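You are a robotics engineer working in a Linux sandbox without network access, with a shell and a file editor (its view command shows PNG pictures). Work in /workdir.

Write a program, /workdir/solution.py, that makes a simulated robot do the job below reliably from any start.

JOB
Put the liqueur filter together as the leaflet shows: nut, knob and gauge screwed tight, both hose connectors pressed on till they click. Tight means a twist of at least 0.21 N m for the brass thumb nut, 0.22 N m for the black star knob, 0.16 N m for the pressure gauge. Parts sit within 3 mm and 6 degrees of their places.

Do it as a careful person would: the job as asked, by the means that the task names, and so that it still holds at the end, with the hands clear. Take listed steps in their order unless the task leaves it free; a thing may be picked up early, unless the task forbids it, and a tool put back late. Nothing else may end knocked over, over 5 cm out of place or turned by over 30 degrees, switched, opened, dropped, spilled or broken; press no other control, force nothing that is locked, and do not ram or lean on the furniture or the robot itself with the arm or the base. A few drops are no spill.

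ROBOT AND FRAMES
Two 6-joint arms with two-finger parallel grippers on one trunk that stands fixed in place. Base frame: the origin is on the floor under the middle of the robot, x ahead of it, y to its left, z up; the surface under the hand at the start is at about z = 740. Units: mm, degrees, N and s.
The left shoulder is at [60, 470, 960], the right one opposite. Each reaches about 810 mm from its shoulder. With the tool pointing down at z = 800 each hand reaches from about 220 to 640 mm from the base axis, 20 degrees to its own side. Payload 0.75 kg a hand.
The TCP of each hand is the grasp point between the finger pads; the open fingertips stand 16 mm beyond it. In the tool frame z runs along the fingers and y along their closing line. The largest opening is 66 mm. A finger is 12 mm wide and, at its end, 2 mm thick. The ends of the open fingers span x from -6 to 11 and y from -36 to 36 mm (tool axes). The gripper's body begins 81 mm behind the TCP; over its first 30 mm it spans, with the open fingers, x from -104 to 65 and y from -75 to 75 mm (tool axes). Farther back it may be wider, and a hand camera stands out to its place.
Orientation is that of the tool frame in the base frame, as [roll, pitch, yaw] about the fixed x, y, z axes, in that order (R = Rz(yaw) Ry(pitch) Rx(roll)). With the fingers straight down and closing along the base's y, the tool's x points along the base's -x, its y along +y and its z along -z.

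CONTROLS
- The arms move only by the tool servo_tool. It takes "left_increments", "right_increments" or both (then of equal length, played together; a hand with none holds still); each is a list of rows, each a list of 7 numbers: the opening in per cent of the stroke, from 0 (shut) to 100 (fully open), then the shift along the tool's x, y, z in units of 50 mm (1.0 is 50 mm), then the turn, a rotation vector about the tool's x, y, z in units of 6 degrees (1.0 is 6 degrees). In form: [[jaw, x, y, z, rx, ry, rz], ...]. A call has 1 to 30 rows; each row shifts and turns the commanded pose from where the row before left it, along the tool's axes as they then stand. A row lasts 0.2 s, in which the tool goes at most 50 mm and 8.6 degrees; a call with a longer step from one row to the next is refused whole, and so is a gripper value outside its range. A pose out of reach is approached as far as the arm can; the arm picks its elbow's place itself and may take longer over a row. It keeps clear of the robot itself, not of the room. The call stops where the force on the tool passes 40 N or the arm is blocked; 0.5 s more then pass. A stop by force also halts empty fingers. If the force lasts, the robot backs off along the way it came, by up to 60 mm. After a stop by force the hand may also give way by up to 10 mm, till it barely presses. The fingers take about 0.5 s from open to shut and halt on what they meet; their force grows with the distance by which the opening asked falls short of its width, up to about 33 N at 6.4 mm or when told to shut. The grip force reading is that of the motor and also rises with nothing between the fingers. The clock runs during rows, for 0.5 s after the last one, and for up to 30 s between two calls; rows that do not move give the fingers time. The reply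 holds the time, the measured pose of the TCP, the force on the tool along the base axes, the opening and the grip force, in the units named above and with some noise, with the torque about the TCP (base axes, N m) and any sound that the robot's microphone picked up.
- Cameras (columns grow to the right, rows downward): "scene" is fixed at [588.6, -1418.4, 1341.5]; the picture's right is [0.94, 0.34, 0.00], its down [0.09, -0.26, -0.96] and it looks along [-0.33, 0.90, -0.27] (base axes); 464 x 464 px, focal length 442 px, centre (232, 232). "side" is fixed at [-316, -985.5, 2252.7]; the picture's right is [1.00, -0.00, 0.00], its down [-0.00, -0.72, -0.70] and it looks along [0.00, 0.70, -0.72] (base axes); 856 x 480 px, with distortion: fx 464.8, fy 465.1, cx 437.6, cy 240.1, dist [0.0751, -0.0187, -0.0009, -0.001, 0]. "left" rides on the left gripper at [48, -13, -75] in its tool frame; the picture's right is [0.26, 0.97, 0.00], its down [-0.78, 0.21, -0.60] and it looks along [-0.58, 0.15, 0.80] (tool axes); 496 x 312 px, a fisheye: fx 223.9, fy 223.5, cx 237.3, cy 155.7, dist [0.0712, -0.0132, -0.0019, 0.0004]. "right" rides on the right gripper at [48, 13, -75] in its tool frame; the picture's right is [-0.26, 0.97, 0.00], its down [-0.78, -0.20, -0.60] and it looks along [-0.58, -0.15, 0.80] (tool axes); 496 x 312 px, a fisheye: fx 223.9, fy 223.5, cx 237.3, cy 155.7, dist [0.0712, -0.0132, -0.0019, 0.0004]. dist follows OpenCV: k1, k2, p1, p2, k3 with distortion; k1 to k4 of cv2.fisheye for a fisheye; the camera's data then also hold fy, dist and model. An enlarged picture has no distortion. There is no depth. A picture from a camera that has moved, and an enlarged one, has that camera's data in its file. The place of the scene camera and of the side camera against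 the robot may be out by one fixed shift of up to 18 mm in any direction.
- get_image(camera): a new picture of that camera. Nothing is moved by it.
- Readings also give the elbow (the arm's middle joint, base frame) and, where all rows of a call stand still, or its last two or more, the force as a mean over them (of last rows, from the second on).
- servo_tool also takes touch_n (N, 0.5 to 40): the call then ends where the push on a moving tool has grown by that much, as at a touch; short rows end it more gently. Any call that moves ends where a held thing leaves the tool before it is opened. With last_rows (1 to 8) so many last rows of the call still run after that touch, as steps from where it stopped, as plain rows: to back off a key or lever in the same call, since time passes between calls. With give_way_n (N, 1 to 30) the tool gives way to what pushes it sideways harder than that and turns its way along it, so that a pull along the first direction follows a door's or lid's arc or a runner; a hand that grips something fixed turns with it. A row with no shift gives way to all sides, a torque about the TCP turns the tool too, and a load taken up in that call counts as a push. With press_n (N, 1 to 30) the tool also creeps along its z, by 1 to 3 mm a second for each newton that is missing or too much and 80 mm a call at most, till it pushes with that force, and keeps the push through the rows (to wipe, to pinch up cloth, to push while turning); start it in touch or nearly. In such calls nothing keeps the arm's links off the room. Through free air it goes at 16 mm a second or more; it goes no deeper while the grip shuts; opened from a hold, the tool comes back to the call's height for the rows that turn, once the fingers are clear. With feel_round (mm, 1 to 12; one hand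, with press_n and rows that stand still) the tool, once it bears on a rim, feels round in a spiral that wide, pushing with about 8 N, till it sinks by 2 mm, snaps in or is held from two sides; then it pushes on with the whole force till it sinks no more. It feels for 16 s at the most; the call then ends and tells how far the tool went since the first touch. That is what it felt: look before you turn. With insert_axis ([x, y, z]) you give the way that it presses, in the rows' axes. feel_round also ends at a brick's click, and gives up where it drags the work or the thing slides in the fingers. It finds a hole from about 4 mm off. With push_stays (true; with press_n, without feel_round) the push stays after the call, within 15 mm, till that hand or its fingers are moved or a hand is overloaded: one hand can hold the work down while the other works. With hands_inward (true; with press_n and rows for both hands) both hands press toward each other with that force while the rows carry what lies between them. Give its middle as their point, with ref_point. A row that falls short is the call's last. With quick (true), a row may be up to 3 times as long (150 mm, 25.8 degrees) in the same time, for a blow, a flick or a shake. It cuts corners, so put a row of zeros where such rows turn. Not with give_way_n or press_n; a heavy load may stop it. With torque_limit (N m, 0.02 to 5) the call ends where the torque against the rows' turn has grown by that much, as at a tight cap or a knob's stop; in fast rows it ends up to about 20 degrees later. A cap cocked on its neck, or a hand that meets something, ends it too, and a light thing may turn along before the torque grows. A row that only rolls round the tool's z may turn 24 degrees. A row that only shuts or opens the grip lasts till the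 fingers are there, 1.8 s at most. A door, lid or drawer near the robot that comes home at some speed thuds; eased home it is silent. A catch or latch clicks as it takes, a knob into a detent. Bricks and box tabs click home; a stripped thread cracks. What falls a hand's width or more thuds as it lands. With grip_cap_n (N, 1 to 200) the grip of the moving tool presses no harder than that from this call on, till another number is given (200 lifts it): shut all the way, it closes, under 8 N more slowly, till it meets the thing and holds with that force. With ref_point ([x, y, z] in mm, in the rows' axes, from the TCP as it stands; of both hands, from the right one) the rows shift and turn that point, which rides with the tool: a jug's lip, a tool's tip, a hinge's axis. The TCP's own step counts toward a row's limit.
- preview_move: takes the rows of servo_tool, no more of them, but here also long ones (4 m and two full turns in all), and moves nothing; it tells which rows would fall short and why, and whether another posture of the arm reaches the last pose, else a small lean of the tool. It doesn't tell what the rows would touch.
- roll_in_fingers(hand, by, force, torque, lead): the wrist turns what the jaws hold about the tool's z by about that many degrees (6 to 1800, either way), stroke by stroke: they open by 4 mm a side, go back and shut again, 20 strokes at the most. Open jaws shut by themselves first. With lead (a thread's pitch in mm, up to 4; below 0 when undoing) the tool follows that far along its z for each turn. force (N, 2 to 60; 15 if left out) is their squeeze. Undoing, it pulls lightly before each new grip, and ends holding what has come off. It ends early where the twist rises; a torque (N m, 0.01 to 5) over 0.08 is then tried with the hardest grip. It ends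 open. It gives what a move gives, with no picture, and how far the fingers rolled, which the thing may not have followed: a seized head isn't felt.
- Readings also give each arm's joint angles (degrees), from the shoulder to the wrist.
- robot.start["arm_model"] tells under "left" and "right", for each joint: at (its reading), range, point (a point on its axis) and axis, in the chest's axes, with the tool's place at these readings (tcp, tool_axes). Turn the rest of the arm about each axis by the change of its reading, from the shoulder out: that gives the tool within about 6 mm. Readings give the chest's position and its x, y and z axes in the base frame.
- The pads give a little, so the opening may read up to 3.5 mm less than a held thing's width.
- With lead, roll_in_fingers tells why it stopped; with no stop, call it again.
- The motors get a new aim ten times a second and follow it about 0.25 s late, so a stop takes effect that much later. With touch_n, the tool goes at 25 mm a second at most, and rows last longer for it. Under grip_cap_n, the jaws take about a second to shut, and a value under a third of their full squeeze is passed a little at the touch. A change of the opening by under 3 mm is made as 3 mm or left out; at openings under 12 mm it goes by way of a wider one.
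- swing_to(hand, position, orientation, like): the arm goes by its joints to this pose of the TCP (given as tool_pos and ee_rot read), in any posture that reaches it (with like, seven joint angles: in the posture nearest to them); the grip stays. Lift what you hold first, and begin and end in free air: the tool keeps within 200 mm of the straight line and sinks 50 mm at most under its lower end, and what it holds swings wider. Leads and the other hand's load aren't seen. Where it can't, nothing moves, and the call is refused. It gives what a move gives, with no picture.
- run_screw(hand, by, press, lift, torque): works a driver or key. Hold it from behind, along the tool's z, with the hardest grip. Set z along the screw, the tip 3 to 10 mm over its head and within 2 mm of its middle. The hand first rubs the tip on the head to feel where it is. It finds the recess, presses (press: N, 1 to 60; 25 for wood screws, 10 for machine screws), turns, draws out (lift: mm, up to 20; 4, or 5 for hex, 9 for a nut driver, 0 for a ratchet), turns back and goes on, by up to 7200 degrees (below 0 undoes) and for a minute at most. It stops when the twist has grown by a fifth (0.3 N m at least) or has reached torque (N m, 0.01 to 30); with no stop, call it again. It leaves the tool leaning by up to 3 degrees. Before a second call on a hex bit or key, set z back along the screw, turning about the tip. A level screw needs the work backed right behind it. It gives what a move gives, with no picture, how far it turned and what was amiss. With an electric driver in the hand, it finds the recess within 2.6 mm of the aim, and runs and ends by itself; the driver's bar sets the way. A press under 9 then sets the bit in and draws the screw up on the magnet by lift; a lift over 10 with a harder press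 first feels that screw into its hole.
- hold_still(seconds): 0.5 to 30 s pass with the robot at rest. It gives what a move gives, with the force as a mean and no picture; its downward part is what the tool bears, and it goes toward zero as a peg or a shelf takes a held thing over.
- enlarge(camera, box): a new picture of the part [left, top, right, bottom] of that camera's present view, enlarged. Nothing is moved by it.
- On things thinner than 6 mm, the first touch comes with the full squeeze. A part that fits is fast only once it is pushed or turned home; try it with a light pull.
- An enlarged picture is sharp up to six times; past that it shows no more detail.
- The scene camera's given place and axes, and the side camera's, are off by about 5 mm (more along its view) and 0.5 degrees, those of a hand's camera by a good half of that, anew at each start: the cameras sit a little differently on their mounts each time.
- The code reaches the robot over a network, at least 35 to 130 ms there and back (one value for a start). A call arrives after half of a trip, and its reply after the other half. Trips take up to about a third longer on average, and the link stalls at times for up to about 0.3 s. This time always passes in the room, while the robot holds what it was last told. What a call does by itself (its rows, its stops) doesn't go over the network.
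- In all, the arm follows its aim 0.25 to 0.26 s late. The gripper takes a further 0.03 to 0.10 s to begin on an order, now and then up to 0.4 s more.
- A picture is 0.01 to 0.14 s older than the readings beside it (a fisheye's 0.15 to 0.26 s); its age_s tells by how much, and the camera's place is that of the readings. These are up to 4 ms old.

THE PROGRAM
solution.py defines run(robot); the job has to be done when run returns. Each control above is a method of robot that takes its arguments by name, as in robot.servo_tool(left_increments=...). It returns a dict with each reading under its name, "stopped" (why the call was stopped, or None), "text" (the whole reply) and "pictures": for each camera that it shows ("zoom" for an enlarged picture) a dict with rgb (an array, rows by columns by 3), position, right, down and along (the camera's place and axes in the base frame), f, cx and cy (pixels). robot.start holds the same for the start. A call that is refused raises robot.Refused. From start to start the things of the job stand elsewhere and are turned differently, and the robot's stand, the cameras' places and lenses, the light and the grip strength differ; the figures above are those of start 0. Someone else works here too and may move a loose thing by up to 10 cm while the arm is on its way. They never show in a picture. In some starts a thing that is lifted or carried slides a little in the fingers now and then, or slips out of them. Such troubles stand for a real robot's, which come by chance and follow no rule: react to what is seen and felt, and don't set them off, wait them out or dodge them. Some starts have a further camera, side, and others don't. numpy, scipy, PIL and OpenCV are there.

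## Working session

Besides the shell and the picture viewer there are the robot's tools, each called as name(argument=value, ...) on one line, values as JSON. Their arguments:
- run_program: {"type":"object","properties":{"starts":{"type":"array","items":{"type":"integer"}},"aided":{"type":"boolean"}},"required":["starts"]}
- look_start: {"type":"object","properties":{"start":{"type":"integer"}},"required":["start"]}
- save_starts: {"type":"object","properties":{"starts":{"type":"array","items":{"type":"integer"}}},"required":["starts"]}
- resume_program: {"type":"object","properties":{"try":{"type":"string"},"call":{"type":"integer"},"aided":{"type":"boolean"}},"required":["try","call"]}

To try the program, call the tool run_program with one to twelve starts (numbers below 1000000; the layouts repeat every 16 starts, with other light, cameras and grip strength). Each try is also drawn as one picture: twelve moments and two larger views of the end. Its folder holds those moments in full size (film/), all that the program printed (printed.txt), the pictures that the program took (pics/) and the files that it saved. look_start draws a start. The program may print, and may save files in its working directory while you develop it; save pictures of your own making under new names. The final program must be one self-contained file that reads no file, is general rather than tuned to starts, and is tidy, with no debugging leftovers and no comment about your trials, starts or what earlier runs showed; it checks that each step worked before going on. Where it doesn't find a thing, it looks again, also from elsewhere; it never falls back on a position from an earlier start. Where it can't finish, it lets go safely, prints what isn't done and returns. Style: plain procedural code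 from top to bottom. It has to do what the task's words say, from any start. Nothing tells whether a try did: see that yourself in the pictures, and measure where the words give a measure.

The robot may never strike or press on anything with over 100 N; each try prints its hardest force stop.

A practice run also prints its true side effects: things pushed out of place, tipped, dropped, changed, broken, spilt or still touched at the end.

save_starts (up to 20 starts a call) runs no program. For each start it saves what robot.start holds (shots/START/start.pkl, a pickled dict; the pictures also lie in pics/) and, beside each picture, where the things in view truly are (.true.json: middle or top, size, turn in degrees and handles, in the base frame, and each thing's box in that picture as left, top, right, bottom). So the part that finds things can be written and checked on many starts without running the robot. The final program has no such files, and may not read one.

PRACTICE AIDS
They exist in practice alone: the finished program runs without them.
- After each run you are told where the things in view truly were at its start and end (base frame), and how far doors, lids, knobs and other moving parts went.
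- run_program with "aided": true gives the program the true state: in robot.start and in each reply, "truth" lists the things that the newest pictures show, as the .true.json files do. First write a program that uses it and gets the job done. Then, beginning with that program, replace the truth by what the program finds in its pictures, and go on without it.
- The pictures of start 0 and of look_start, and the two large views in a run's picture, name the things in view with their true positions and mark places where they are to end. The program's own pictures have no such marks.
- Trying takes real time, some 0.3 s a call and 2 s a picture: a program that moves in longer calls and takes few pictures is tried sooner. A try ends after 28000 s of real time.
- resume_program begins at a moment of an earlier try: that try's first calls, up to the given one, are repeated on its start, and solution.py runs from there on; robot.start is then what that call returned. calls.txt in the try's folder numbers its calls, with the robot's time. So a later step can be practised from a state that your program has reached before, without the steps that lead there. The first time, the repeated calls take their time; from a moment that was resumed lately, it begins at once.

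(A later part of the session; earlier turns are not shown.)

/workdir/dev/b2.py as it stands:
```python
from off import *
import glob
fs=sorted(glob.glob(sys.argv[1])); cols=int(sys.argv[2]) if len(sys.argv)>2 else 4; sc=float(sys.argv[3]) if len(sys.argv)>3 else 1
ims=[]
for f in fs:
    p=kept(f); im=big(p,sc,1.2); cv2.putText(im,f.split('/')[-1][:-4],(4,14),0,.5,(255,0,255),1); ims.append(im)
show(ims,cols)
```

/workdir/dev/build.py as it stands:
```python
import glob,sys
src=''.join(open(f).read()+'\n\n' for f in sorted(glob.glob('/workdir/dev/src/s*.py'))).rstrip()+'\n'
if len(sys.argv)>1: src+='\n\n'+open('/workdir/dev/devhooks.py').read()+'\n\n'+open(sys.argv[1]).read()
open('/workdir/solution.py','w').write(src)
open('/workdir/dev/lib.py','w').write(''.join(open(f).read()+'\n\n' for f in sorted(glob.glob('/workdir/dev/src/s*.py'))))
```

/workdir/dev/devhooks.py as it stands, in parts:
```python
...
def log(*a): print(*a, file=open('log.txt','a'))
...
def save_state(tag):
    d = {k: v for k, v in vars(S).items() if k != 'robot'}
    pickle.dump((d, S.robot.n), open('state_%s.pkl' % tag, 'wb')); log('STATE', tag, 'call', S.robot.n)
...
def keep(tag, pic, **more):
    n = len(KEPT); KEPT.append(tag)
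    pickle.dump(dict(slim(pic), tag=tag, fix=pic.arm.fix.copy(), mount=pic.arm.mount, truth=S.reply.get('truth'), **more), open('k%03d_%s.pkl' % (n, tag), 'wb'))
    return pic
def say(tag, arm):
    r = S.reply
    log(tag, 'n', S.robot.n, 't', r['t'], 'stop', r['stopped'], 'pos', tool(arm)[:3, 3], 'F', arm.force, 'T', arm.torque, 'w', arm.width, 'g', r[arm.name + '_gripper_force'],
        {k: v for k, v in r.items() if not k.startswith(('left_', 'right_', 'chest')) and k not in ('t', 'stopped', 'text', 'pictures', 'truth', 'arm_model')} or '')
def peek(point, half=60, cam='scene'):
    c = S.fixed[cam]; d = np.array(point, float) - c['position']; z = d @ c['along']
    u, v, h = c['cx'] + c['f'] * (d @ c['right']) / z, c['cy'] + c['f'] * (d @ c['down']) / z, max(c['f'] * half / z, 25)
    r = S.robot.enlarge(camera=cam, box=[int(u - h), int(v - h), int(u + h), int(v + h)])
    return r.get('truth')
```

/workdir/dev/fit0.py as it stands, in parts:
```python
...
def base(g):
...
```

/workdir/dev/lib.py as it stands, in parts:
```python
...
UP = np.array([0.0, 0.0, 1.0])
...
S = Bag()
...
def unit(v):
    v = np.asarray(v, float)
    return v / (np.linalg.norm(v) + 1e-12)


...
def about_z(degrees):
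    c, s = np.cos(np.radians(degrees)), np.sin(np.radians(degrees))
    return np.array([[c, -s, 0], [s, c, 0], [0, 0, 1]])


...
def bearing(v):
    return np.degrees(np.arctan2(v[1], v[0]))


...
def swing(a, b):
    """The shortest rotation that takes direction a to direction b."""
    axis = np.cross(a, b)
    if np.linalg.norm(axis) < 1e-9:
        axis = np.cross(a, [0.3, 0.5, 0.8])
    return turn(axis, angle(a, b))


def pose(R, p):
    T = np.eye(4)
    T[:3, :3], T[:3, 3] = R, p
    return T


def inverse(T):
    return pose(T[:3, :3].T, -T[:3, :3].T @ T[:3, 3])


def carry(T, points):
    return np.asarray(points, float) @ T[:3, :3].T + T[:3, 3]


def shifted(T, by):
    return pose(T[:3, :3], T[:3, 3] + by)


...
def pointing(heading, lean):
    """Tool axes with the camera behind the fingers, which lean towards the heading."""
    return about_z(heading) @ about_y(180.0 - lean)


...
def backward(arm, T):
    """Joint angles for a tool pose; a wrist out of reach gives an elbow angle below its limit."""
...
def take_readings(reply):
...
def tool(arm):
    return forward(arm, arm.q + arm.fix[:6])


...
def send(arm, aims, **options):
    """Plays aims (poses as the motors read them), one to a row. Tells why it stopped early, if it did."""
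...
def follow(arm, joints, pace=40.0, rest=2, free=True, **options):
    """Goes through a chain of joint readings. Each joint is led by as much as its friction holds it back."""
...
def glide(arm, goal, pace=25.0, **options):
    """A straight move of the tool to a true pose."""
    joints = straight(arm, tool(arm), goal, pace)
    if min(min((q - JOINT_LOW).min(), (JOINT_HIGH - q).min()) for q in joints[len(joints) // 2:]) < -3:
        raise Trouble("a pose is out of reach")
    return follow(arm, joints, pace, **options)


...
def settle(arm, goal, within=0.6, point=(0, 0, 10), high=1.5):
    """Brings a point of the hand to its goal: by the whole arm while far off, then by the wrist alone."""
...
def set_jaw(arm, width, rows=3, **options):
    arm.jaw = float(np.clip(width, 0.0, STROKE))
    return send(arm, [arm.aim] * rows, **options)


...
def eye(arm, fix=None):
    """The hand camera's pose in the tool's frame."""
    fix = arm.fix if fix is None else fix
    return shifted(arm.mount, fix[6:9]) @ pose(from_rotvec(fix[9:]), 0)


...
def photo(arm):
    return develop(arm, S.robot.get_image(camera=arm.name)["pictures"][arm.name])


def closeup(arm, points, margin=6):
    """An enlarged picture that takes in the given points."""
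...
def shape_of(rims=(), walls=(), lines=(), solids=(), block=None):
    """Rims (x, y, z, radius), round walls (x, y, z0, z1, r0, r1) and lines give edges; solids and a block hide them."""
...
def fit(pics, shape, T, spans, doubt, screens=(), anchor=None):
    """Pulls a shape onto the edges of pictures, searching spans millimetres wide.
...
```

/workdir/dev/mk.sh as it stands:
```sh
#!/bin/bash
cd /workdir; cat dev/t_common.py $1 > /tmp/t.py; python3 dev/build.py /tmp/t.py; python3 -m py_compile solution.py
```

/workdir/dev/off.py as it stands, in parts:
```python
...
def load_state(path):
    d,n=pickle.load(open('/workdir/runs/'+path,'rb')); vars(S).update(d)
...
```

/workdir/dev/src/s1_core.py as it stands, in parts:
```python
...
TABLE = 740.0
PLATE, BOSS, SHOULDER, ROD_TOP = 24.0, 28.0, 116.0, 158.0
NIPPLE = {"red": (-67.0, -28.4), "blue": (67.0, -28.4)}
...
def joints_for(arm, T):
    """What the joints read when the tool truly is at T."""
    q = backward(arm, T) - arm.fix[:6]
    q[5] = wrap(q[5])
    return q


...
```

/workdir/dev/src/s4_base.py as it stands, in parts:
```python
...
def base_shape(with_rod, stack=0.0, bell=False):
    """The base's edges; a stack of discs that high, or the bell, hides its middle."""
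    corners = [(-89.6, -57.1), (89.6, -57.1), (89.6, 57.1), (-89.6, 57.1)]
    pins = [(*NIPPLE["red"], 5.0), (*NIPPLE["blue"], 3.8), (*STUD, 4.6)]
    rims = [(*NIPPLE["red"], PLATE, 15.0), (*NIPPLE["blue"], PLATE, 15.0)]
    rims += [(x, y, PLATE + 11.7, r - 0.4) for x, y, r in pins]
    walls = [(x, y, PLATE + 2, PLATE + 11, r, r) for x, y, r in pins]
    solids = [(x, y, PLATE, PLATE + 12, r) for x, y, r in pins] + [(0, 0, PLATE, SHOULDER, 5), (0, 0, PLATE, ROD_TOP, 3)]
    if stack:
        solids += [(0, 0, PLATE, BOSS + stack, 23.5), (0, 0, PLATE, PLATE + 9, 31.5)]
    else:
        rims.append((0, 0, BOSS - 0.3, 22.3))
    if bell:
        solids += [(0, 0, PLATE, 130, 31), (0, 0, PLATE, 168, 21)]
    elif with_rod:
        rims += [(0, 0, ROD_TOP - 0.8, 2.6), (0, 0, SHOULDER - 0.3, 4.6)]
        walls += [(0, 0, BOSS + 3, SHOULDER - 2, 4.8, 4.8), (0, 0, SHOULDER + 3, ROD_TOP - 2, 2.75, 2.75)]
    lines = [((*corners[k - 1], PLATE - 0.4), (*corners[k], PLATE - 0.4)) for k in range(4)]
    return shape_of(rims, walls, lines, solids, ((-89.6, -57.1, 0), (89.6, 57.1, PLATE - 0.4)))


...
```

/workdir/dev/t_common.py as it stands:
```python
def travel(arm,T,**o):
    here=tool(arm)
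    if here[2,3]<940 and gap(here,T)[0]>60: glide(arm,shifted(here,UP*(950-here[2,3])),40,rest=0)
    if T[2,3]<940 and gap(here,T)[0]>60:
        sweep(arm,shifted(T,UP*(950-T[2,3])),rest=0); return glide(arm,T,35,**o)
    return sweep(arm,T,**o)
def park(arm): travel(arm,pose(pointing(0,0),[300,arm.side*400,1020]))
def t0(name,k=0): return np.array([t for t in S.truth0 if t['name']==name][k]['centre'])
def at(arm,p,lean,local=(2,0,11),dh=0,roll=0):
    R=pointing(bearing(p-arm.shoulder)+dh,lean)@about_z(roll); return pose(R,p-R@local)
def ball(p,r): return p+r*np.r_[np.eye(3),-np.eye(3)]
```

View /workdir/dev/v.png

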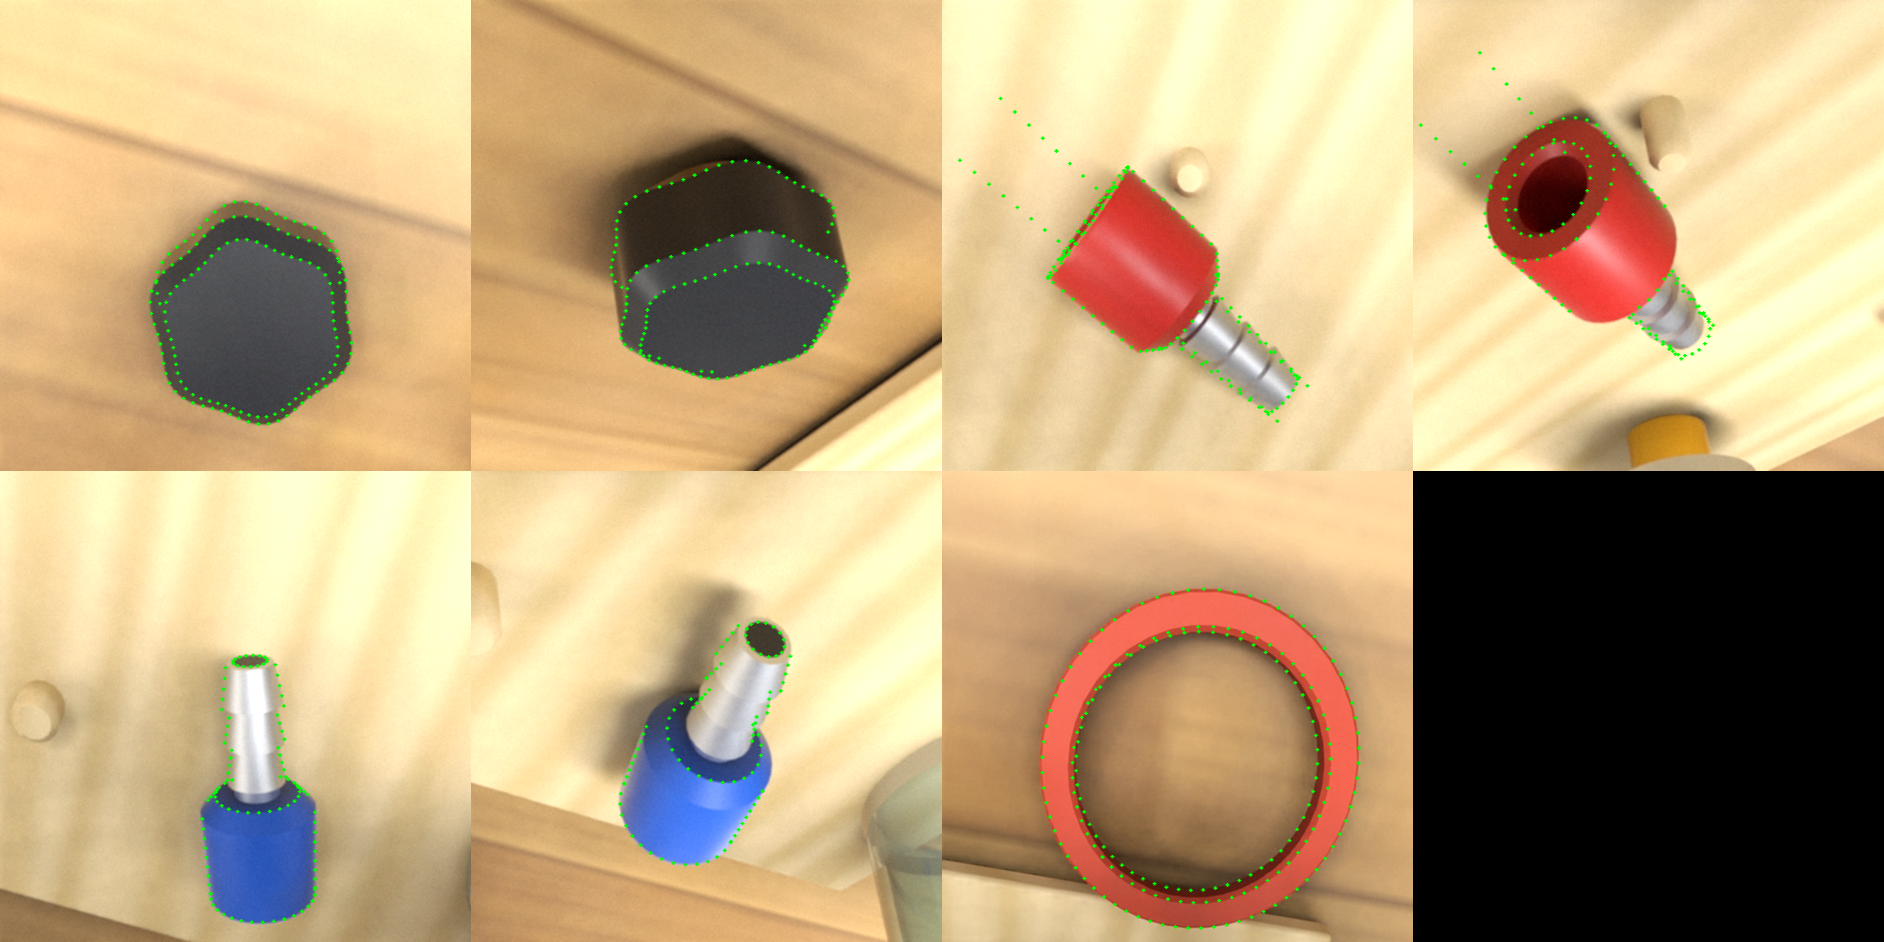

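```bash
cd /workdir
cat > dev/src/s5_parts.py <<'EOF'
# ---------------------------------------------------------------- the loose parts

def lathe(rims, walls, solids):
    """A round part's edges: rims (z, radius), walls (z0, z1, r0, r1) and solids (z0, z1, radius)."""
    return shape_of([(0, 0, *rim) for rim in rims], [(0, 0, *wall) for wall in walls], (), [(0, 0, *s) for s in solids])


def knob_shape():
    t = np.linspace(0, 2 * np.pi, 61)
    lines = []
    for z, r in ((5.7, 18.3), (18.0, 18.3), (21.0, 15.5)):
        ring = np.c_[np.cos(t), np.sin(t), 0 * t] * (r * (1 + 0.05 * np.cos(6 * t)))[:, None] + [0, 0, z]
        lines += list(zip(ring, ring[1:]))
    shape = lathe((), (), [(5.7, 18.0, 17.4), (18.0, 21.0, 14.7)])
    shape.points, shape.tangents = np.mean(lines, axis=1), np.array([unit(b - a) for a, b in lines])
    return shape


DISC = lathe([(9.8, 21.9), (0.3, 21.9), (10, 6.0)], [(1, 9, 22, 22)], [(0, 9.8, 21.8)])
RING = lathe([(7.5, 30), (8, 24.4), (0.5, 24)], [], [])
NUT = lathe([(13, 15.7), (13, 6.4), (0.7, 16)], [(1, 12, 16, 16)], [(0, 12.8, 15.7)])
BELL = lathe([(111, 14), (111, 3.5), (96, 14), (90.7, 28.7), (0, 28.6)], [(96, 111, 14, 14), (0, 90, 28.6, 28.6)],
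             [(90, 111, 14), (0, 92.5, 28.5)])
KNOB = knob_shape()
GAUGE = lathe([(32, 18.1), (31.2, 19.8), (15.4, 20), (0, 10)], [(15.4, 30, 20, 20), (0, 15, 10, 10)], [(15.4, 31.2, 19.9), (0, 15.4, 10)])
PLUG = lathe([(0, 10.9), (0, 7.1), (22, 8), (45, 4.0), (45, 2.9)],
             [(0, 19, 10.9, 10.9), (19, 22, 10.9, 8), (24, 31, 5.3, 4.1), (31, 38, 5.3, 4.1), (38, 45, 5.3, 4.1)],
             [(0, 19, 10.9), (19, 22, 8), (22, 45, 4.1)])
EOF
cat >> dev/t_common.py <<'EOF'
def upright(p): return pose(np.eye(3),p)
def locate(arm,shape,T,r=36,tag='loc',h=5,spans=(8,6,4,3,2,1,.7),doubt=(10,10,10,10,10,6)):
    pic=closeup(arm,ball(carry(T,[0,0,h]),r)); f=fit([pic],shape,T,spans,doubt); keep(tag,pic,fit=f.T)
    log(tag,f.T[:3,3],f.T[:3,2],round(f.score,2),f.count); return f.T
def grab(arm,T,width=66,back=60,**o):
    arm.jaw=width; glide(arm,shifted(T,-15*T[:3,2]),20); settle(arm,shifted(T,-15*T[:3,2]),1.0); glide(arm,T,8); say('down',arm); log('  miss',tool(arm)[:3,3]-T[:3,3])
    set_jaw(arm,0,4,**o); say('shut',arm); at_=tool(arm); glide(arm,shifted(T,UP*back),25); say('up',arm); return at_
def in_hand(arm,shape,G,tag='hand',h=5,r=30):
    T=tool(arm)@G; pic=closeup(arm,ball(carry(T,[0,0,h]),r)); T=pic.tool@G; f=fit([pic],shape,T,(4,3,2,1,.7,.5),(8,8,8,4,4,4)); keep(tag,pic,fit=f.T)
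    G2=inverse(pic.tool)@f.T; log(tag,'before',G[:3,3],G[:3,2],'after',G2[:3,3],G2[:3,2],round(f.score,2),f.count); return G2
def tool_for(G,p,R):
    "tool pose near orientation R with the part upright and its origin at p"
    R=swing(R@G[:3,2],UP)@R; return pose(R,p-R@G[:3,3])
def creep(arm,by,n,tag,**o):
    for k in range(n):
        s=send(arm,[shifted(arm.aim,np.array(by,float))]*2,**o); say(tag,arm)
        if s: break
def where(*names):
    T=peek(S.base[:3,3]+UP*80,110)
    for t in T:
        if any(n in t['name'] for n in names): log('   truth',t['name'],t['centre'],t['yaw'],t['tilt'])
EOF
cat > dev/t_e3.py <<'EOF'
def run(robot):
    load_state(robot,'007_start0/state_cal.pkl'); L,R=S.arms; arm=L
    rod=lambda z: carry(S.base,[0,0,z])
    for name,k,lean,off in (('blue spacer disc',3,0,0),('brown filter pad',0,40,0),('blue spacer disc',2,20,2)):
        p=t0(name,k)+[4,6,-5]; arm.jaw=66
        travel(arm,at(arm,p,lean,(2,0,80)),rest=3); P=locate(arm,DISC,upright(p),doubt=(2,2,2,10,10,4))
        Tg=grab(arm,at(arm,carry(P,[0,0,6+lean/25]),lean,(2,0,12)),60)
        G=in_hand(arm,DISC,inverse(Tg)@P)
        Rr=pointing(bearing(rod(0)-arm.shoulder),lean); o=np.array([off,0,0])
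        travel(arm,tool_for(G,rod(185)+o,Rr),rest=3); keep('hover',photo(arm))
        T=tool_for(G,rod(164)+o,Rr); glide(arm,T,15); settle(arm,T,.5,G[:3,3]); say('over',arm); log('  miss',tool(arm)[:3,3]-T[:3,3]); keep('over',photo(arm)); where('base',name)
        for z in (145,122,112,100,85):
            T=tool_for(G,rod(z)+o,Rr); s=glide(arm,T,5,touch_n=6); say('z%d'%z,arm); log('  miss',tool(arm)[:3,3]-T[:3,3])
            if s: break
        where('base',name)
        set_jaw(arm,58); say('open',arm); keep('open',photo(arm)); glide(arm,shifted(tool(arm),UP*110),25); where('base',name)
    save_state('discs')
    arm.jaw=0
    T=at(arm,carry(S.base,[-110,-40,8]),0,(2,0,16)); travel(arm,T); say('by',arm)
    creep(arm,S.base[:3,0]*5,11,'push'); creep(arm,-S.base[:3,0]*20,2,'back'); glide(arm,shifted(tool(arm),UP*200)); where('base')
EOF
dev/mk.sh dev/t_e3.py
```

```text
(no output)
```

resume_program(try="007_start0", call=66, aided=true)

```text
start 0: the program crashed; ended at 139 s after 31 calls; force stops 0; side effects: none; picture: runs/009_start0/film.png
truly, at the start (base frame, mm): filter base middle [442.0, 110.0, 819.0], turned -10.0 degrees; red seal ring middle [324.0, 448.0, 748.0], turned 87.0 degrees; blue spacer disc middle [445.0, 523.0, 745.0], turned 116.0 degrees; brown filter pad middle [481.0, 295.0, 754.0], turned -132.0 degrees; blue spacer disc middle [609.0, 257.0, 752.0], turned -98.0 degrees; yellow filter pad middle [560.0, 365.0, 754.0], turned -90.0 degrees; blue spacer disc middle [502.0, 365.0, 754.0], turned -94.0 degrees; white filter pad middle [432.0, 449.0, 754.0], turned -176.0 degrees; blue spacer disc middle [404.0, 347.0, 754.0], turned 118.0 degrees; clear filter bell middle [553.0, -46.0, 804.0], turned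 84.0 degrees; brass thumb nut middle [345.0, -177.0, 752.0], turned -72.0 degrees; black star knob middle [415.0, -275.0, 750.0], turned -96.0 degrees; pressure gauge middle [462.0, -86.0, 765.0], turned -40.0 degrees; red hose connector middle [415.0, -155.0, 760.0], turned 19.0 degrees; blue hose connector middle [558.0, -124.0, 760.0], turned -167.0 degrees; fittings board middle [478.0, -125.0, 749.0], turned -90.0 degrees
truly, at the end (base frame, mm): filter base middle [442.0, 110.0, 819.0], turned -10.0 degrees; red seal ring middle [324.0, 448.0, 748.0], turned 87.0 degrees; blue spacer disc middle [445.0, 523.0, 745.0], turned 116.0 degrees; brown filter pad middle [481.0, 295.0, 754.0], turned -132.0 degrees; blue spacer disc middle [609.0, 257.0, 752.0], turned -98.0 degrees; yellow filter pad middle [560.0, 365.0, 754.0], turned -90.0 degrees; blue spacer disc middle [502.0, 365.0, 754.0], turned -94.0 degrees; white filter pad middle [432.0, 449.0, 754.0], turned -176.0 degrees; blue spacer disc middle [442.0, 110.0, 777.0], turned 91.0 degrees; clear filter bell middle [553.0, -46.0, 804.0], turned 84.0 degrees; brass thumb nut middle [345.0, -177.0, 752.0], turned -72.0 degrees; black star knob middle [415.0, -275.0, 750.0], turned -96.0 degrees; pressure gauge middle [462.0, -86.0, 765.0], turned -40.0 degrees; red hose connector middle [415.0, -155.0, 760.0], turned 19.0 degrees; blue hose connector middle [558.0, -124.0, 760.0], turned -167.0 degrees; disc board middle [478.0, 365.0, 744.0], turned -90.0 degrees
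Traceback (most recent call last):
  File "solution.py", line 778, in run
    travel(arm,at(arm,p,lean,(2,0,80)),rest=3); P=locate(arm,DISC,upright(p),doubt=(2,2,2,10,10,4))
    ~~~~~~^^^^^^^^^^^^^^^^^^^^^^^^^^^^^^^^^^^^
  File "solution.py", line 745, in travel
    sweep(arm,shifted(T,UP*(950-T[2,3])),rest=0); return glide(arm,T,35,**o)
                                                         ~~~~~^^^^^^^^^^^^^^
  File "solution.py", line 258, in glide
    raise Trouble("a pose is out of reach")
<run_path>.Trouble: a pose is out of reach
```

```bash
cd /workdir && cat runs/009_start0/log.txt | cut -c1-220; cd dev; python3 b2.py '/workdir/runs/009_start0/k*.pkl' 3 1
```

```text
loc [407.85 351.61 749.09] [ 0.01 -0.    1.  ] 0.71 106
down n 72 t 108.7 stop None pos [410.35 350.05 767.92] F [-0.96  0.29  0.78] T [ 0.03  0.06 -0.01] w 59.5 g 0.1 {"left joints allow a turn about the tool's z of": [170.0, -170.0]}
  miss [ 0.53 -0.92  0.83]
shut n 73 t 110.2 stop None pos [410.13 350.09 767.69] F [-1.32  0.53  1.2 ] T [-0.01 -0.08 -0.02] w 41.5 g 32.8 {"left joints allow a turn about the tool's z of": [170.0, -170.0]}
up n 74 t 112.0 stop None pos [409.69 351.15 826.42] F [-0.46 -0.09 -1.73] T [ 0.05 -0.02  0.02] w 41.5 g 33.1 {"left joints allow a turn about the tool's z of": [170.0, -170.0]}
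hand before [ 2.73  0.74 18.59] [-0.02  0.   -1.  ] after [ 2.67 -0.52 18.32] [-0.01 -0.   -1.  ] 0.56 89
over n 84 t 123.2 stop None pos [451.34 113.39 923.37] F [ 0.4 -0.6 -0.9] T [0.05 0.04 0.03] w 41.5 g 32.7 {"left joints allow a turn about the tool's z of": [170.0, -170.0]}
  miss [0.15 0.01 1.03]
   truth filter base [442.0, 110.0, 819.0] -10.0 0
   truth blue spacer disc [445.0, 523.0, 745.0] 116.0 0
   truth blue spacer disc [609.0, 257.0, 752.0] -98.0 21
   truth blue spacer disc [502.0, 365.0, 754.0] -94.0 0
   truth blue spacer disc [443.0, 110.0, 909.0] 94.0 0
z145 n 87 t 126.0 stop None pos [451.78 113.05 907.47] F [ 0.66 -0.24  1.03] T [ 0.04  0.04 -0.07] w 41.5 g 33.0 {"left joints allow a turn about the tool's z of": [170.0, -170.0]}
  miss [ 0.59 -0.33  4.13]
z122 n 88 t 128.4 stop None pos [450.92 113.36 881.12] F [ 0.37 -0.48  1.12] T [0.01 0.   0.04] w 41.5 g 32.6 {"left joints allow a turn about the tool's z of": [170.0, -170.0]}
  miss [-0.27 -0.02  0.78]
z112 n 89 t 129.9 stop None pos [450.81 113.25 869.5 ] F [ 0.4  -0.53  1.  ] T [ 0.    0.05 -0.03] w 41.5 g 32.9 {"left joints allow a turn about the tool's z of": [170.0, -170.0]}
  miss [-0.38 -0.13 -0.84]
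z100 n 90 t 131.5 stop None pos [451.52 113.09 859.25] F [ 0.3  -0.19  1.07] T [ 0.04  0.08 -0.04] w 41.5 g 33.0 {"left joints allow a turn about the tool's z of": [170.0, -170.0]}
  miss [ 0.33 -0.29  0.91]
z85 n 91 t 133.3 stop None pos [451.04 113.15 842.96] F [ 0.59 -0.53  0.78] T [0.   0.02 0.05] w 41.5 g 32.7 {"left joints allow a turn about the tool's z of": [170.0, -170.0]}
  miss [-0.15 -0.23 -0.38]
   truth filter base [442.0, 110.0, 819.0] -10.0 0
   truth blue spacer disc [445.0, 523.0, 745.0] 116.0 0
   truth blue spacer disc [609.0, 257.0, 752.0] -98.0 21
   truth blue spacer disc [502.0, 365.0, 754.0] -94.0 0
   truth blue spacer disc [443.0, 110.0, 829.0] 94.0 0
open n 93 t 134.7 stop None pos [450.8  113.64 841.17] F [ 0.85 -1.01  0.56] T [ 0.03 -0.01  0.  ] w 57.5 g 0.1 {"left joints allow a turn about the tool's z of": [170.0, -170.0]}
   truth filter base [442.0, 110.0, 819.0] -10.0 0
   truth blue spacer disc [445.0, 523.0, 745.0] 116.0 0
   truth blue spacer disc [609.0, 257.0, 752.0] -98.0 21
   truth blue spacer disc [502.0, 365.0, 754.0] -94.0 0
   truth blue spacer disc [442.0, 110.0, 777.0] 91.0 0
```

View /workdir/dev/v.png

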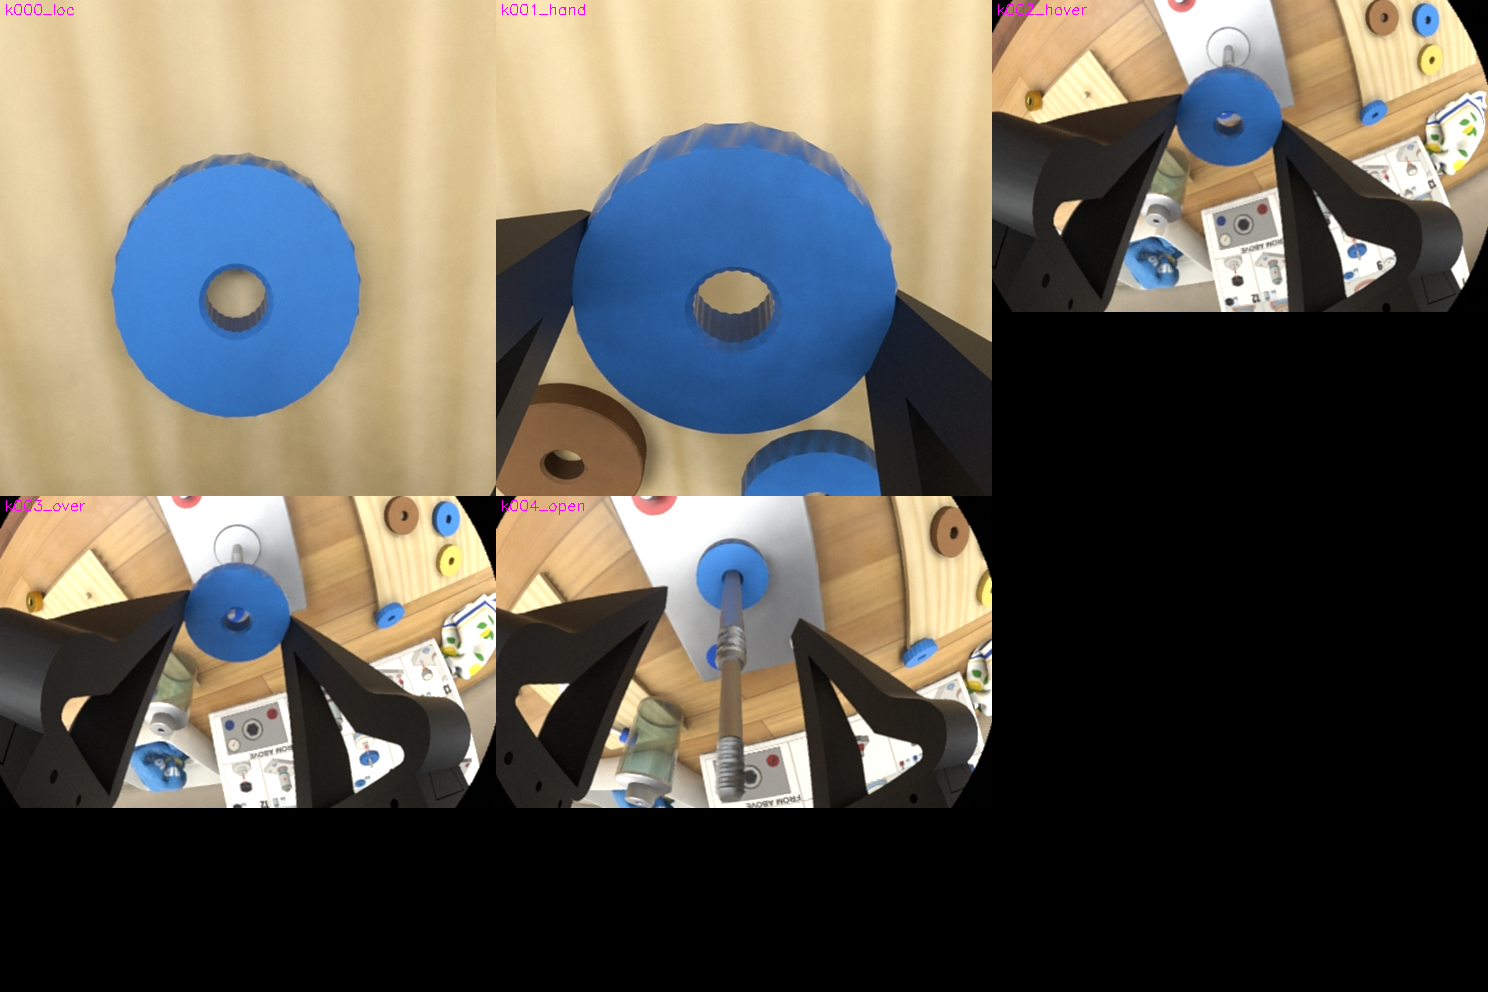

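```bash
cd /workdir && python3 - <<'EOF'
p='dev/devhooks.py'; s=open(p).read()
s=s.replace("if not k.startswith(('left_', 'right_', 'chest'))","if not k.startswith(('left', 'right', 'chest'))")
open(p,'w').write(s)
EOF
cat >> dev/t_common.py <<'EOF'
def put(arm,G,p,R,open_to):
    travel(arm,tool_for(G,p+UP*40,R)); T=tool_for(G,p+UP*4,R); glide(arm,T,15); glide(arm,shifted(T,-UP*10),3,touch_n=4); say('put',arm)
    set_jaw(arm,open_to); glide(arm,shifted(tool(arm),UP*60))
def txt(): log(S.reply['text'][:0]+' | '.join(l for l in S.reply['text'].split('\n') if not l.startswith(('left','right','chest','t:','truth')))[:600])
EOF
cat > dev/t_e4.py <<'EOF'
def run(robot):
    load_state(robot,'007_start0/state_cal.pkl'); L,R=S.arms
    rod=lambda z: carry(S.base,[0,0,z])
    arm=R; P=pose(swing(UP,unit([-.43,-.01,.9])),[354.25,-173.24,747.26]); c=carry(P,[0,0,8])
    Rr=pointing(0,15); arm.jaw=50
    travel(arm,pose(Rr,c-Rr@[2,0,80]),rest=3); P=locate(arm,NUT,P,spans=(3,2,1,.7))
    c=carry(P,[0,0,8]); Tg=grab(arm,pose(Rr,c-Rr@[2,0,12]),50); G=in_hand(arm,NUT,inverse(Tg)@P)
    put(arm,G,np.array([300,-10,740.]),pointing(60,0),50); park(arm)
    arm=L; p=np.array([300,-10,740.]); arm.jaw=50
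    travel(arm,at(arm,p,0,(2,0,80)),rest=3); P=locate(arm,NUT,upright(p),doubt=(2,2,2,10,10,4))
    Tg=grab(arm,at(arm,carry(P,[0,0,7]),0,(2,0,12)),50); G=in_hand(arm,NUT,inverse(Tg)@P)
    Rr=pointing(bearing(rod(0)-arm.shoulder)+140,0)
    travel(arm,tool_for(G,rod(185),Rr),rest=3)
    T=tool_for(G,rod(164),Rr); glide(arm,T,15); settle(arm,T,.5,G[:3,3]); say('over',arm); log(arm.q)
    T=tool_for(G,rod(122),Rr); glide(arm,T,8); settle(arm,T,.4,G[:3,3]); say('122',arm); save_state('nut')
    creep(arm,(0,0,-2),7,'down'); txt(); where('base','nut')
    for k in range(9):
        send(arm,[arm.aim@pose(about_z(10*j),[0,0,0]) for j in (1,2,3)]); say('turn',arm); log('    q6',arm.q[5],'aim',backward(arm,arm.aim)[5]); txt()
    where('base','nut'); save_state('nut2')
    take_readings(S.robot.roll_in_fingers(hand='left',by=720,force=15,torque=0.25,lead=2.0)); say('roll',arm); txt(); where('base','nut')
    take_readings(S.robot.roll_in_fingers(hand='left',by=1800,force=15,torque=0.25,lead=2.0)); say('roll',arm); txt(); where('base','nut')
    arm.aim=arm.read.copy(); arm.jaw=50; set_jaw(arm,50); glide(arm,shifted(tool(arm),UP*90))
    arm.jaw=0
    T=at(arm,carry(S.base,[-110,-40,8]),0,(2,0,16)); travel(arm,T); say('by',arm)
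    creep(arm,S.base[:3,0]*5,11,'push'); creep(arm,-S.base[:3,0]*20,2,'back'); glide(arm,shifted(tool(arm),UP*200)); where('base')
EOF
dev/mk.sh dev/t_e4.py
```

```text
(no output)
```

resume_program(try="007_start0", call=66, aided=true)

```text
start 0: the program ran to its end; ended at 323 s after 79 calls; force stops 0; side effects: none; picture: runs/010_start0/film.png
truly, at the start (base frame, mm): filter base middle [442.0, 110.0, 819.0], turned -10.0 degrees; red seal ring middle [324.0, 448.0, 748.0], turned 87.0 degrees; blue spacer disc middle [445.0, 523.0, 745.0], turned 116.0 degrees; brown filter pad middle [481.0, 295.0, 754.0], turned -132.0 degrees; blue spacer disc middle [609.0, 257.0, 752.0], turned -98.0 degrees; yellow filter pad middle [560.0, 365.0, 754.0], turned -90.0 degrees; blue spacer disc middle [502.0, 365.0, 754.0], turned -94.0 degrees; white filter pad middle [432.0, 449.0, 754.0], turned -176.0 degrees; blue spacer disc middle [404.0, 347.0, 754.0], turned 118.0 degrees; clear filter bell middle [553.0, -46.0, 804.0], turned 84.0 degrees; brass thumb nut middle [345.0, -177.0, 752.0], turned -72.0 degrees; black star knob middle [415.0, -275.0, 750.0], turned -96.0 degrees; pressure gauge middle [462.0, -86.0, 765.0], turned -40.0 degrees; red hose connector middle [415.0, -155.0, 760.0], turned 19.0 degrees; blue hose connector middle [558.0, -124.0, 760.0], turned -167.0 degrees; fittings board middle [478.0, -125.0, 749.0], turned -90.0 degrees
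truly, at the end (base frame, mm): filter base middle [454.0, 102.0, 819.0], turned -3.0 degrees; red seal ring middle [324.0, 448.0, 748.0], turned 87.0 degrees; blue spacer disc middle [445.0, 523.0, 745.0], turned 116.0 degrees; brown filter pad middle [481.0, 295.0, 754.0], turned -132.0 degrees; blue spacer disc middle [609.0, 257.0, 752.0], turned -98.0 degrees; yellow filter pad middle [560.0, 365.0, 754.0], turned -90.0 degrees; blue spacer disc middle [502.0, 365.0, 754.0], turned -94.0 degrees; white filter pad middle [432.0, 449.0, 754.0], turned -176.0 degrees; blue spacer disc middle [404.0, 347.0, 754.0], turned 118.0 degrees; clear filter bell middle [553.0, -46.0, 804.0], turned 83.0 degrees; brass thumb nut middle [454.0, 102.0, 851.0], turned 102.0 degrees; black star knob middle [415.0, -275.0, 750.0], turned -96.0 degrees; pressure gauge middle [462.0, -86.0, 765.0], turned -40.0 degrees; red hose connector middle [415.0, -155.0, 760.0], turned 11.0 degrees; blue hose connector middle [558.0, -124.0, 760.0], turned -93.0 degrees; fittings board middle [478.0, -125.0, 749.0], turned -90.0 degrees
```

```bash
cd /workdir && cat runs/010_start0/log.txt | cut -c1-420 | grep -v '^$'
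```

```text
loc [ 354.05 -173.69  747.22] [-0.46  0.02  0.89] 0.81 76
down n 72 t 109.4 stop None pos [ 350.47 -171.92  767.47] F [-1.58 -1.44  1.42] T [-0.03  0.02 -0.02] w 50.0 g 0.1 
  miss [1.27 1.61 1.04]
shut n 73 t 111.0 stop None pos [ 350.46 -172.13  766.96] F [-1.8  -1.53  1.97] T [ 0.03  0.03 -0.04] w 30.6 g 33.0 
up n 74 t 112.8 stop None pos [ 349.26 -173.62  825.65] F [-0.03 -0.48 -2.03] T [0.03 0.   0.  ] w 30.6 g 33.6 
hand before [ 1.69 -1.6  19.99] [ 0.21  0.02 -0.98] after [ 1.19 -0.27 19.52] [ 0.2   0.01 -0.98] 0.64 69
put n 80 t 122.1 stop stopped in row 3 (right hand): the force on the tool changed by as much as was asked; the commanded pose now lies on the row's line, as far along as the tool got pos [302.93  -7.2  762.6 ] F [ 0.3 -0.1  2.8] T [ 0.08 -0.05 -0.06] w 30.3 g 33.1 {'stopped in row 3 (right hand)': "the force on the tool changed by as much as was asked; the commanded pose now lies on the row's line, as far along as t
loc [299.94 -12.03 742.28] [-0.    0.01  1.  ] 0.84 94
down n 90 t 140.0 stop None pos [299.96 -14.5  761.67] F [-0.93  1.87  0.8 ] T [ 0.07  0.03 -0.01] w 49.6 g 0.0 
  miss [-0.84 -0.74  0.39]
shut n 91 t 141.6 stop None pos [300.2  -14.02 761.2 ] F [-1.86  3.13  1.76] T [ 0.07 -0.07  0.02] w 30.6 g 32.7 
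up n 92 t 143.3 stop None pos [299.84 -11.21 815.  ] F [-0.4   0.14 -1.98] T [-0.06  0.02 -0.05] w 30.3 g 33.8 
hand before [ 1.94  0.63 18.91] [ 0.01  0.   -1.  ] after [ 2.16 -0.61 17.96] [ 0.    0.01 -1.  ] 0.8 73
over n 97 t 153.4 stop None pos [448.29 116.77 922.82] F [-0.2  0.9  0.4] T [0.06 0.01 0.03] w 30.3 g 33.2 
[ 41.05  36.59  61.09   4.62  83.71 139.52]
122 n 104 t 161.6 stop None pos [448.9  116.65 879.06] F [-1.   1.2 -1.4] T [-0.01  0.04 -0.02] w 30.3 g 33.1 
STATE nut call 104
down n 105 t 162.6 stop None pos [449.39 116.23 879.08] F [-0.3  0.7 -0.1] T [ 0.    0.06 -0.06] w 30.3 g 33.4 
down n 106 t 163.6 stop None pos [450.07 115.5  879.11] F [0.7 0.3 0.3] T [ 0.01  0.03 -0.07] w 30.3 g 32.9 
down n 107 t 164.5 stop None pos [450.55 114.98 878.33] F [-0.1  0.   0.6] T [-0.01  0.05 -0.01] w 30.3 g 32.9 
down n 108 t 165.5 stop None pos [450.04 115.08 877.63] F [-0.4 -0.4  5.5] T [ 0.09  0.09 -0.01] w 30.3 g 32.6 
down n 109 t 166.5 stop None pos [449.74 115.3  877.1 ] F [-0.8  1.4  7.2] T [ 0.1   0.09 -0.03] w 30.3 g 32.5 
down n 110 t 167.5 stop None pos [449.83 115.38 876.63] F [-1.6  0.4  9.8] T [ 0.13  0.15 -0.04] w 30.3 g 32.8 
down n 111 t 168.4 stop None pos [449.82 115.18 876.32] F [-2.4  1.3 12.2] T [ 0.14  0.22 -0.1 ] w 30.3 g 32.7 
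   truth filter base [442.0, 110.0, 819.0] -10.0 0
   truth brass thumb nut [443.0, 109.0, 864.0] 145.0 2
turn n 113 t 169.8 stop None pos [449.68 115.29 869.19] F [0.2 1.  1.3] T [0.06 0.04 0.03] w 30.3 g 33.2 
    q6 109.89391479355248 aim 109.73401552072852
turn n 114 t 171.0 stop None pos [450.06 115.77 867.73] F [ 0.7  2.3 -0.8] T [-0.05 -0.04  0.08] w 30.3 g 32.7 
    q6 80.13424047324108 aim 79.73401552072852
turn n 115 t 172.2 stop None pos [450.34 115.36 867.44] F [ 3.  -2.2 -0.1] T [-0.02 -0.04  0.02] w 30.3 g 32.7 
    q6 50.00199871343628 aim 49.734015520728526
turn n 116 t 173.3 stop None pos [450.3  114.45 866.53] F [ 0.  -2.9 -3.4] T [-0.14 -0.14  0.07] w 30.3 g 33.0 
    q6 20.19302069755839 aim 19.734015520728526
turn n 117 t 174.5 stop None pos [449.99 113.85 866.5 ] F [ 2.8 -2.5 -1.8] T [-0.17  0.12  0.08] w 30.3 g 33.1 
    q6 -9.961064088381221 aim -10.26598447927147
turn n 118 t 175.8 stop None pos [449.1  113.36 866.58] F [ 0.2 -0.6 -1.1] T [-0.19 -0.07  0.09] w 30.3 g 32.9 
    q6 -39.8748907112486 aim -40.26598447927145
turn n 119 t 176.9 stop None pos [448.61 113.36 866.37] F [ 1.4 -3.2  3.8] T [-0.15 -0.05  0.11] w 30.3 g 32.8 
    q6 -69.82695022466768 aim -70.26598447927145
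turn n 120 t 178.1 stop None pos [448.03 113.89 866.15] F [-1.2 -0.2 -0.4] T [-0.29 -0.14  0.11] w 30.3 g 32.1 
    q6 -99.96141540948013 aim -100.26598447927145
turn n 121 t 179.3 stop None pos [447.95 114.3  866.24] F [-1.1  0.2  1. ] T [-0.27 -0.02  0.06] w 30.3 g 32.5 
    q6 -129.75452709886713 aim -130.26598447927145
   truth filter base [443.0, 110.0, 819.0] -10.0 0
   truth brass thumb nut [443.0, 110.0, 853.0] -125.0 0
STATE nut2 call 122
roll n 123 t 245.1 stop None pos [450.91 114.49 867.77] F [-3.49  2.5  -0.88] T [-0.02 -0.03  0.04] w 47.6 g 0.1 {'fingers rolled': 680.0, 'strokes': 7}
fingers rolled: 680.0 | strokes: 7
   truth filter base [443.0, 110.0, 819.0] -10.0 0
   truth brass thumb nut [443.0, 110.0, 852.0] -84.0 0
roll n 125 t 299.0 stop the grip shut on nothing pos [449.54 114.52 873.21] F [ 1.19 -0.17  1.28] T [ 0.    0.05 -0.01] w 9.5 g 17.2 {'fingers rolled': 180.0, 'strokes': 2}
fingers rolled: 180.0 | strokes: 2 | stopped: the grip shut on nothing
   truth filter base [443.0, 110.0, 819.0] -10.0 0
   truth brass thumb nut [443.0, 110.0, 851.0] 92.0 0
by n 130 t 307.4 stop None pos [335.87  95.15 764.8 ] F [ 0.16 -0.52  0.62] T [0.05 0.03 0.04] w 0.0 g 23.8 
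push n 131 t 308.3 stop None pos [337.24  97.54 761.14] F [-2.   2.3  0.9] T [0.   0.02 0.05] w 0.0 g 23.6 
push n 132 t 309.3 stop None pos [339.93  96.61 760.79] F [-5.1  4.7  2.3] T [-0.03 -0.08  0.08] w 0.0 g 23.0 
push n 133 t 310.3 stop None pos [339.95  96.51 760.81] F [-8.1  8.5  5.6] T [-0.08 -0.15  0.09] w 0.0 g 23.8 
push n 134 t 311.3 stop None pos [339.98  96.38 760.97] F [-14.6  13.8  15.1] T [-0.19 -0.29  0.16] w 0.0 g 23.2 
push n 135 t 312.2 stop None pos [339.86  96.33 760.84] F [-17.7  16.2  15.6] T [-0.22 -0.39  0.28] w 0.0 g 24.0 
push n 136 t 313.2 stop None pos [339.97  96.26 760.93] F [-22.4  20.4  19.2] T [-0.33 -0.44  0.31] w 0.0 g 23.6 
push n 137 t 314.2 stop None pos [344.15  89.88 761.05] F [-19.4  15.3  15.5] T [-0.27 -0.39  0.23] w 0.0 g 23.5 
push n 138 t 315.2 stop None pos [344.18  89.66 761.17] F [-24.4  20.2  19.9] T [-0.35 -0.49  0.31] w 0.0 g 23.7 
push n 139 t 316.2 stop None pos [351.18  80.79 761.15] F [-17.7  10.6  12.5] T [-0.26 -0.32  0.17] w 0.0 g 23.5 
push n 140 t 317.1 stop None pos [351.2   80.68 761.17] F [-21.3  13.2  15.6] T [-0.31 -0.36  0.22] w 0.0 g 23.1 
push n 141 t 318.1 stop None pos [355.19  76.77 761.75] F [-20.9  12.6  16.3] T [-0.17 -0.42  0.09] w 0.0 g 23.1 
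back n 142 t 319.1 stop None pos [355.62  77.11 761.48] F [-3.3 -5.2  5.9] T [ 0.01 -0.1  -0.1 ] w 0.0 g 23.2 
back n 143 t 320.1 stop None pos [349.46  93.02 756.26] F [ 4.1 -4.8  0.5] T [-0.04  0.01 -0.06] w 0.0 g 23.4 
   truth filter base [454.0, 102.0, 819.0] -3.0 0
```

```bash
cd /workdir
head -3 runs/010_start0/calls.txt; tail -2 runs/010_start0/calls.txt; sed -i 's/PLATE, BOSS, SHOULDER, ROD_TOP = 24.0, 28.0/PLATE, BOSS, SHOULDER, ROD_TOP = 24.0, 32.0/; ' dev/src/s1_core.py; sed -i 's/rims.append((0, 0, BOSS - 0.3, 22.3))/rims.append((0, 0, 27.7, 22.3))/' dev/src/s4_base.py
cat > dev/t_e5.py <<'EOF'
def run(robot):
    load_state(robot,'010_start0/state_nut2.pkl'); L,R=S.arms; arm=L
    rod=lambda z: carry(S.base,[0,0,z]); P=upright(rod(106))
    for k in range(7):
        set_jaw(arm,44); P=locate(arm,NUT,P,25,spans=(3,2,1,.7,.5),doubt=(1,1,1,2,2,3))
        def T(a,dz=0): Rr=pointing(bearing(rod(0)-arm.shoulder)+a,0); return pose(Rr,carry(P,[0,0,8+dz])-Rr@[2,0,12])
        follow(arm,[joints_for(arm,T(a)) for a in range(-130,141,10)]); settle(arm,T(140),.6)
        set_jaw(arm,0,3); say('shut',arm)
        for a0 in (140,50,-40):
            s=follow(arm,[joints_for(arm,T(a,-2)) for a in range(a0-5,a0-91,-5)],free=False,torque_limit=0.3); say('turn',arm); log('    q6',arm.q[5].round(2),'lead',(backward(arm,arm.aim)[5]-arm.q[5]).round(2))
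            if s: break
        if s: break
    where('nut'); save_state('end')
EOF
dev/mk.sh dev/t_e5.py
```

```text
1 3.4 s servo_tool
2 10.1 s servo_tool
3 11.3 s servo_tool
144 323.1 s servo_tool
145 323.1 s enlarge
```

resume_program(try="010_start0", call=122, aided=true)

```text
start 0: the program ran to its end; ended at 404 s after 76 calls; force stops 0; side effects: filter nut is still touched; picture: runs/011_start0/film.png
truly, at the start (base frame, mm): filter base middle [442.0, 110.0, 819.0], turned -10.0 degrees; red seal ring middle [324.0, 448.0, 748.0], turned 87.0 degrees; blue spacer disc middle [445.0, 523.0, 745.0], turned 116.0 degrees; brown filter pad middle [481.0, 295.0, 754.0], turned -132.0 degrees; blue spacer disc middle [609.0, 257.0, 752.0], turned -98.0 degrees; yellow filter pad middle [560.0, 365.0, 754.0], turned -90.0 degrees; blue spacer disc middle [502.0, 365.0, 754.0], turned -94.0 degrees; white filter pad middle [432.0, 449.0, 754.0], turned -176.0 degrees; blue spacer disc middle [404.0, 347.0, 754.0], turned 118.0 degrees; clear filter bell middle [553.0, -46.0, 804.0], turned 84.0 degrees; brass thumb nut middle [345.0, -177.0, 752.0], turned -72.0 degrees; black star knob middle [415.0, -275.0, 750.0], turned -96.0 degrees; pressure gauge middle [462.0, -86.0, 765.0], turned -40.0 degrees; red hose connector middle [415.0, -155.0, 760.0], turned 19.0 degrees; blue hose connector middle [558.0, -124.0, 760.0], turned -167.0 degrees; fittings board middle [478.0, -125.0, 749.0], turned -90.0 degrees
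truly, at the end (base frame, mm): filter base middle [443.0, 110.0, 819.0], turned -10.0 degrees; red seal ring middle [324.0, 448.0, 748.0], turned 87.0 degrees; blue spacer disc middle [445.0, 523.0, 745.0], turned 116.0 degrees; brown filter pad middle [481.0, 295.0, 754.0], turned -132.0 degrees; blue spacer disc middle [609.0, 257.0, 752.0], turned -98.0 degrees; yellow filter pad middle [560.0, 365.0, 754.0], turned -90.0 degrees; blue spacer disc middle [502.0, 365.0, 754.0], turned -94.0 degrees; white filter pad middle [432.0, 449.0, 754.0], turned -176.0 degrees; blue spacer disc middle [404.0, 347.0, 754.0], turned 118.0 degrees; clear filter bell middle [553.0, -46.0, 804.0], turned 83.0 degrees; brass thumb nut middle [443.0, 110.0, 849.0], turned 143.0 degrees; black star knob middle [415.0, -275.0, 750.0], turned -96.0 degrees; pressure gauge middle [462.0, -86.0, 765.0], turned -40.0 degrees; red hose connector middle [415.0, -155.0, 760.0], turned 11.0 degrees; blue hose connector middle [558.0, -124.0, 760.0], turned -93.0 degrees; fittings board middle [478.0, -125.0, 749.0], turned -90.0 degrees
```

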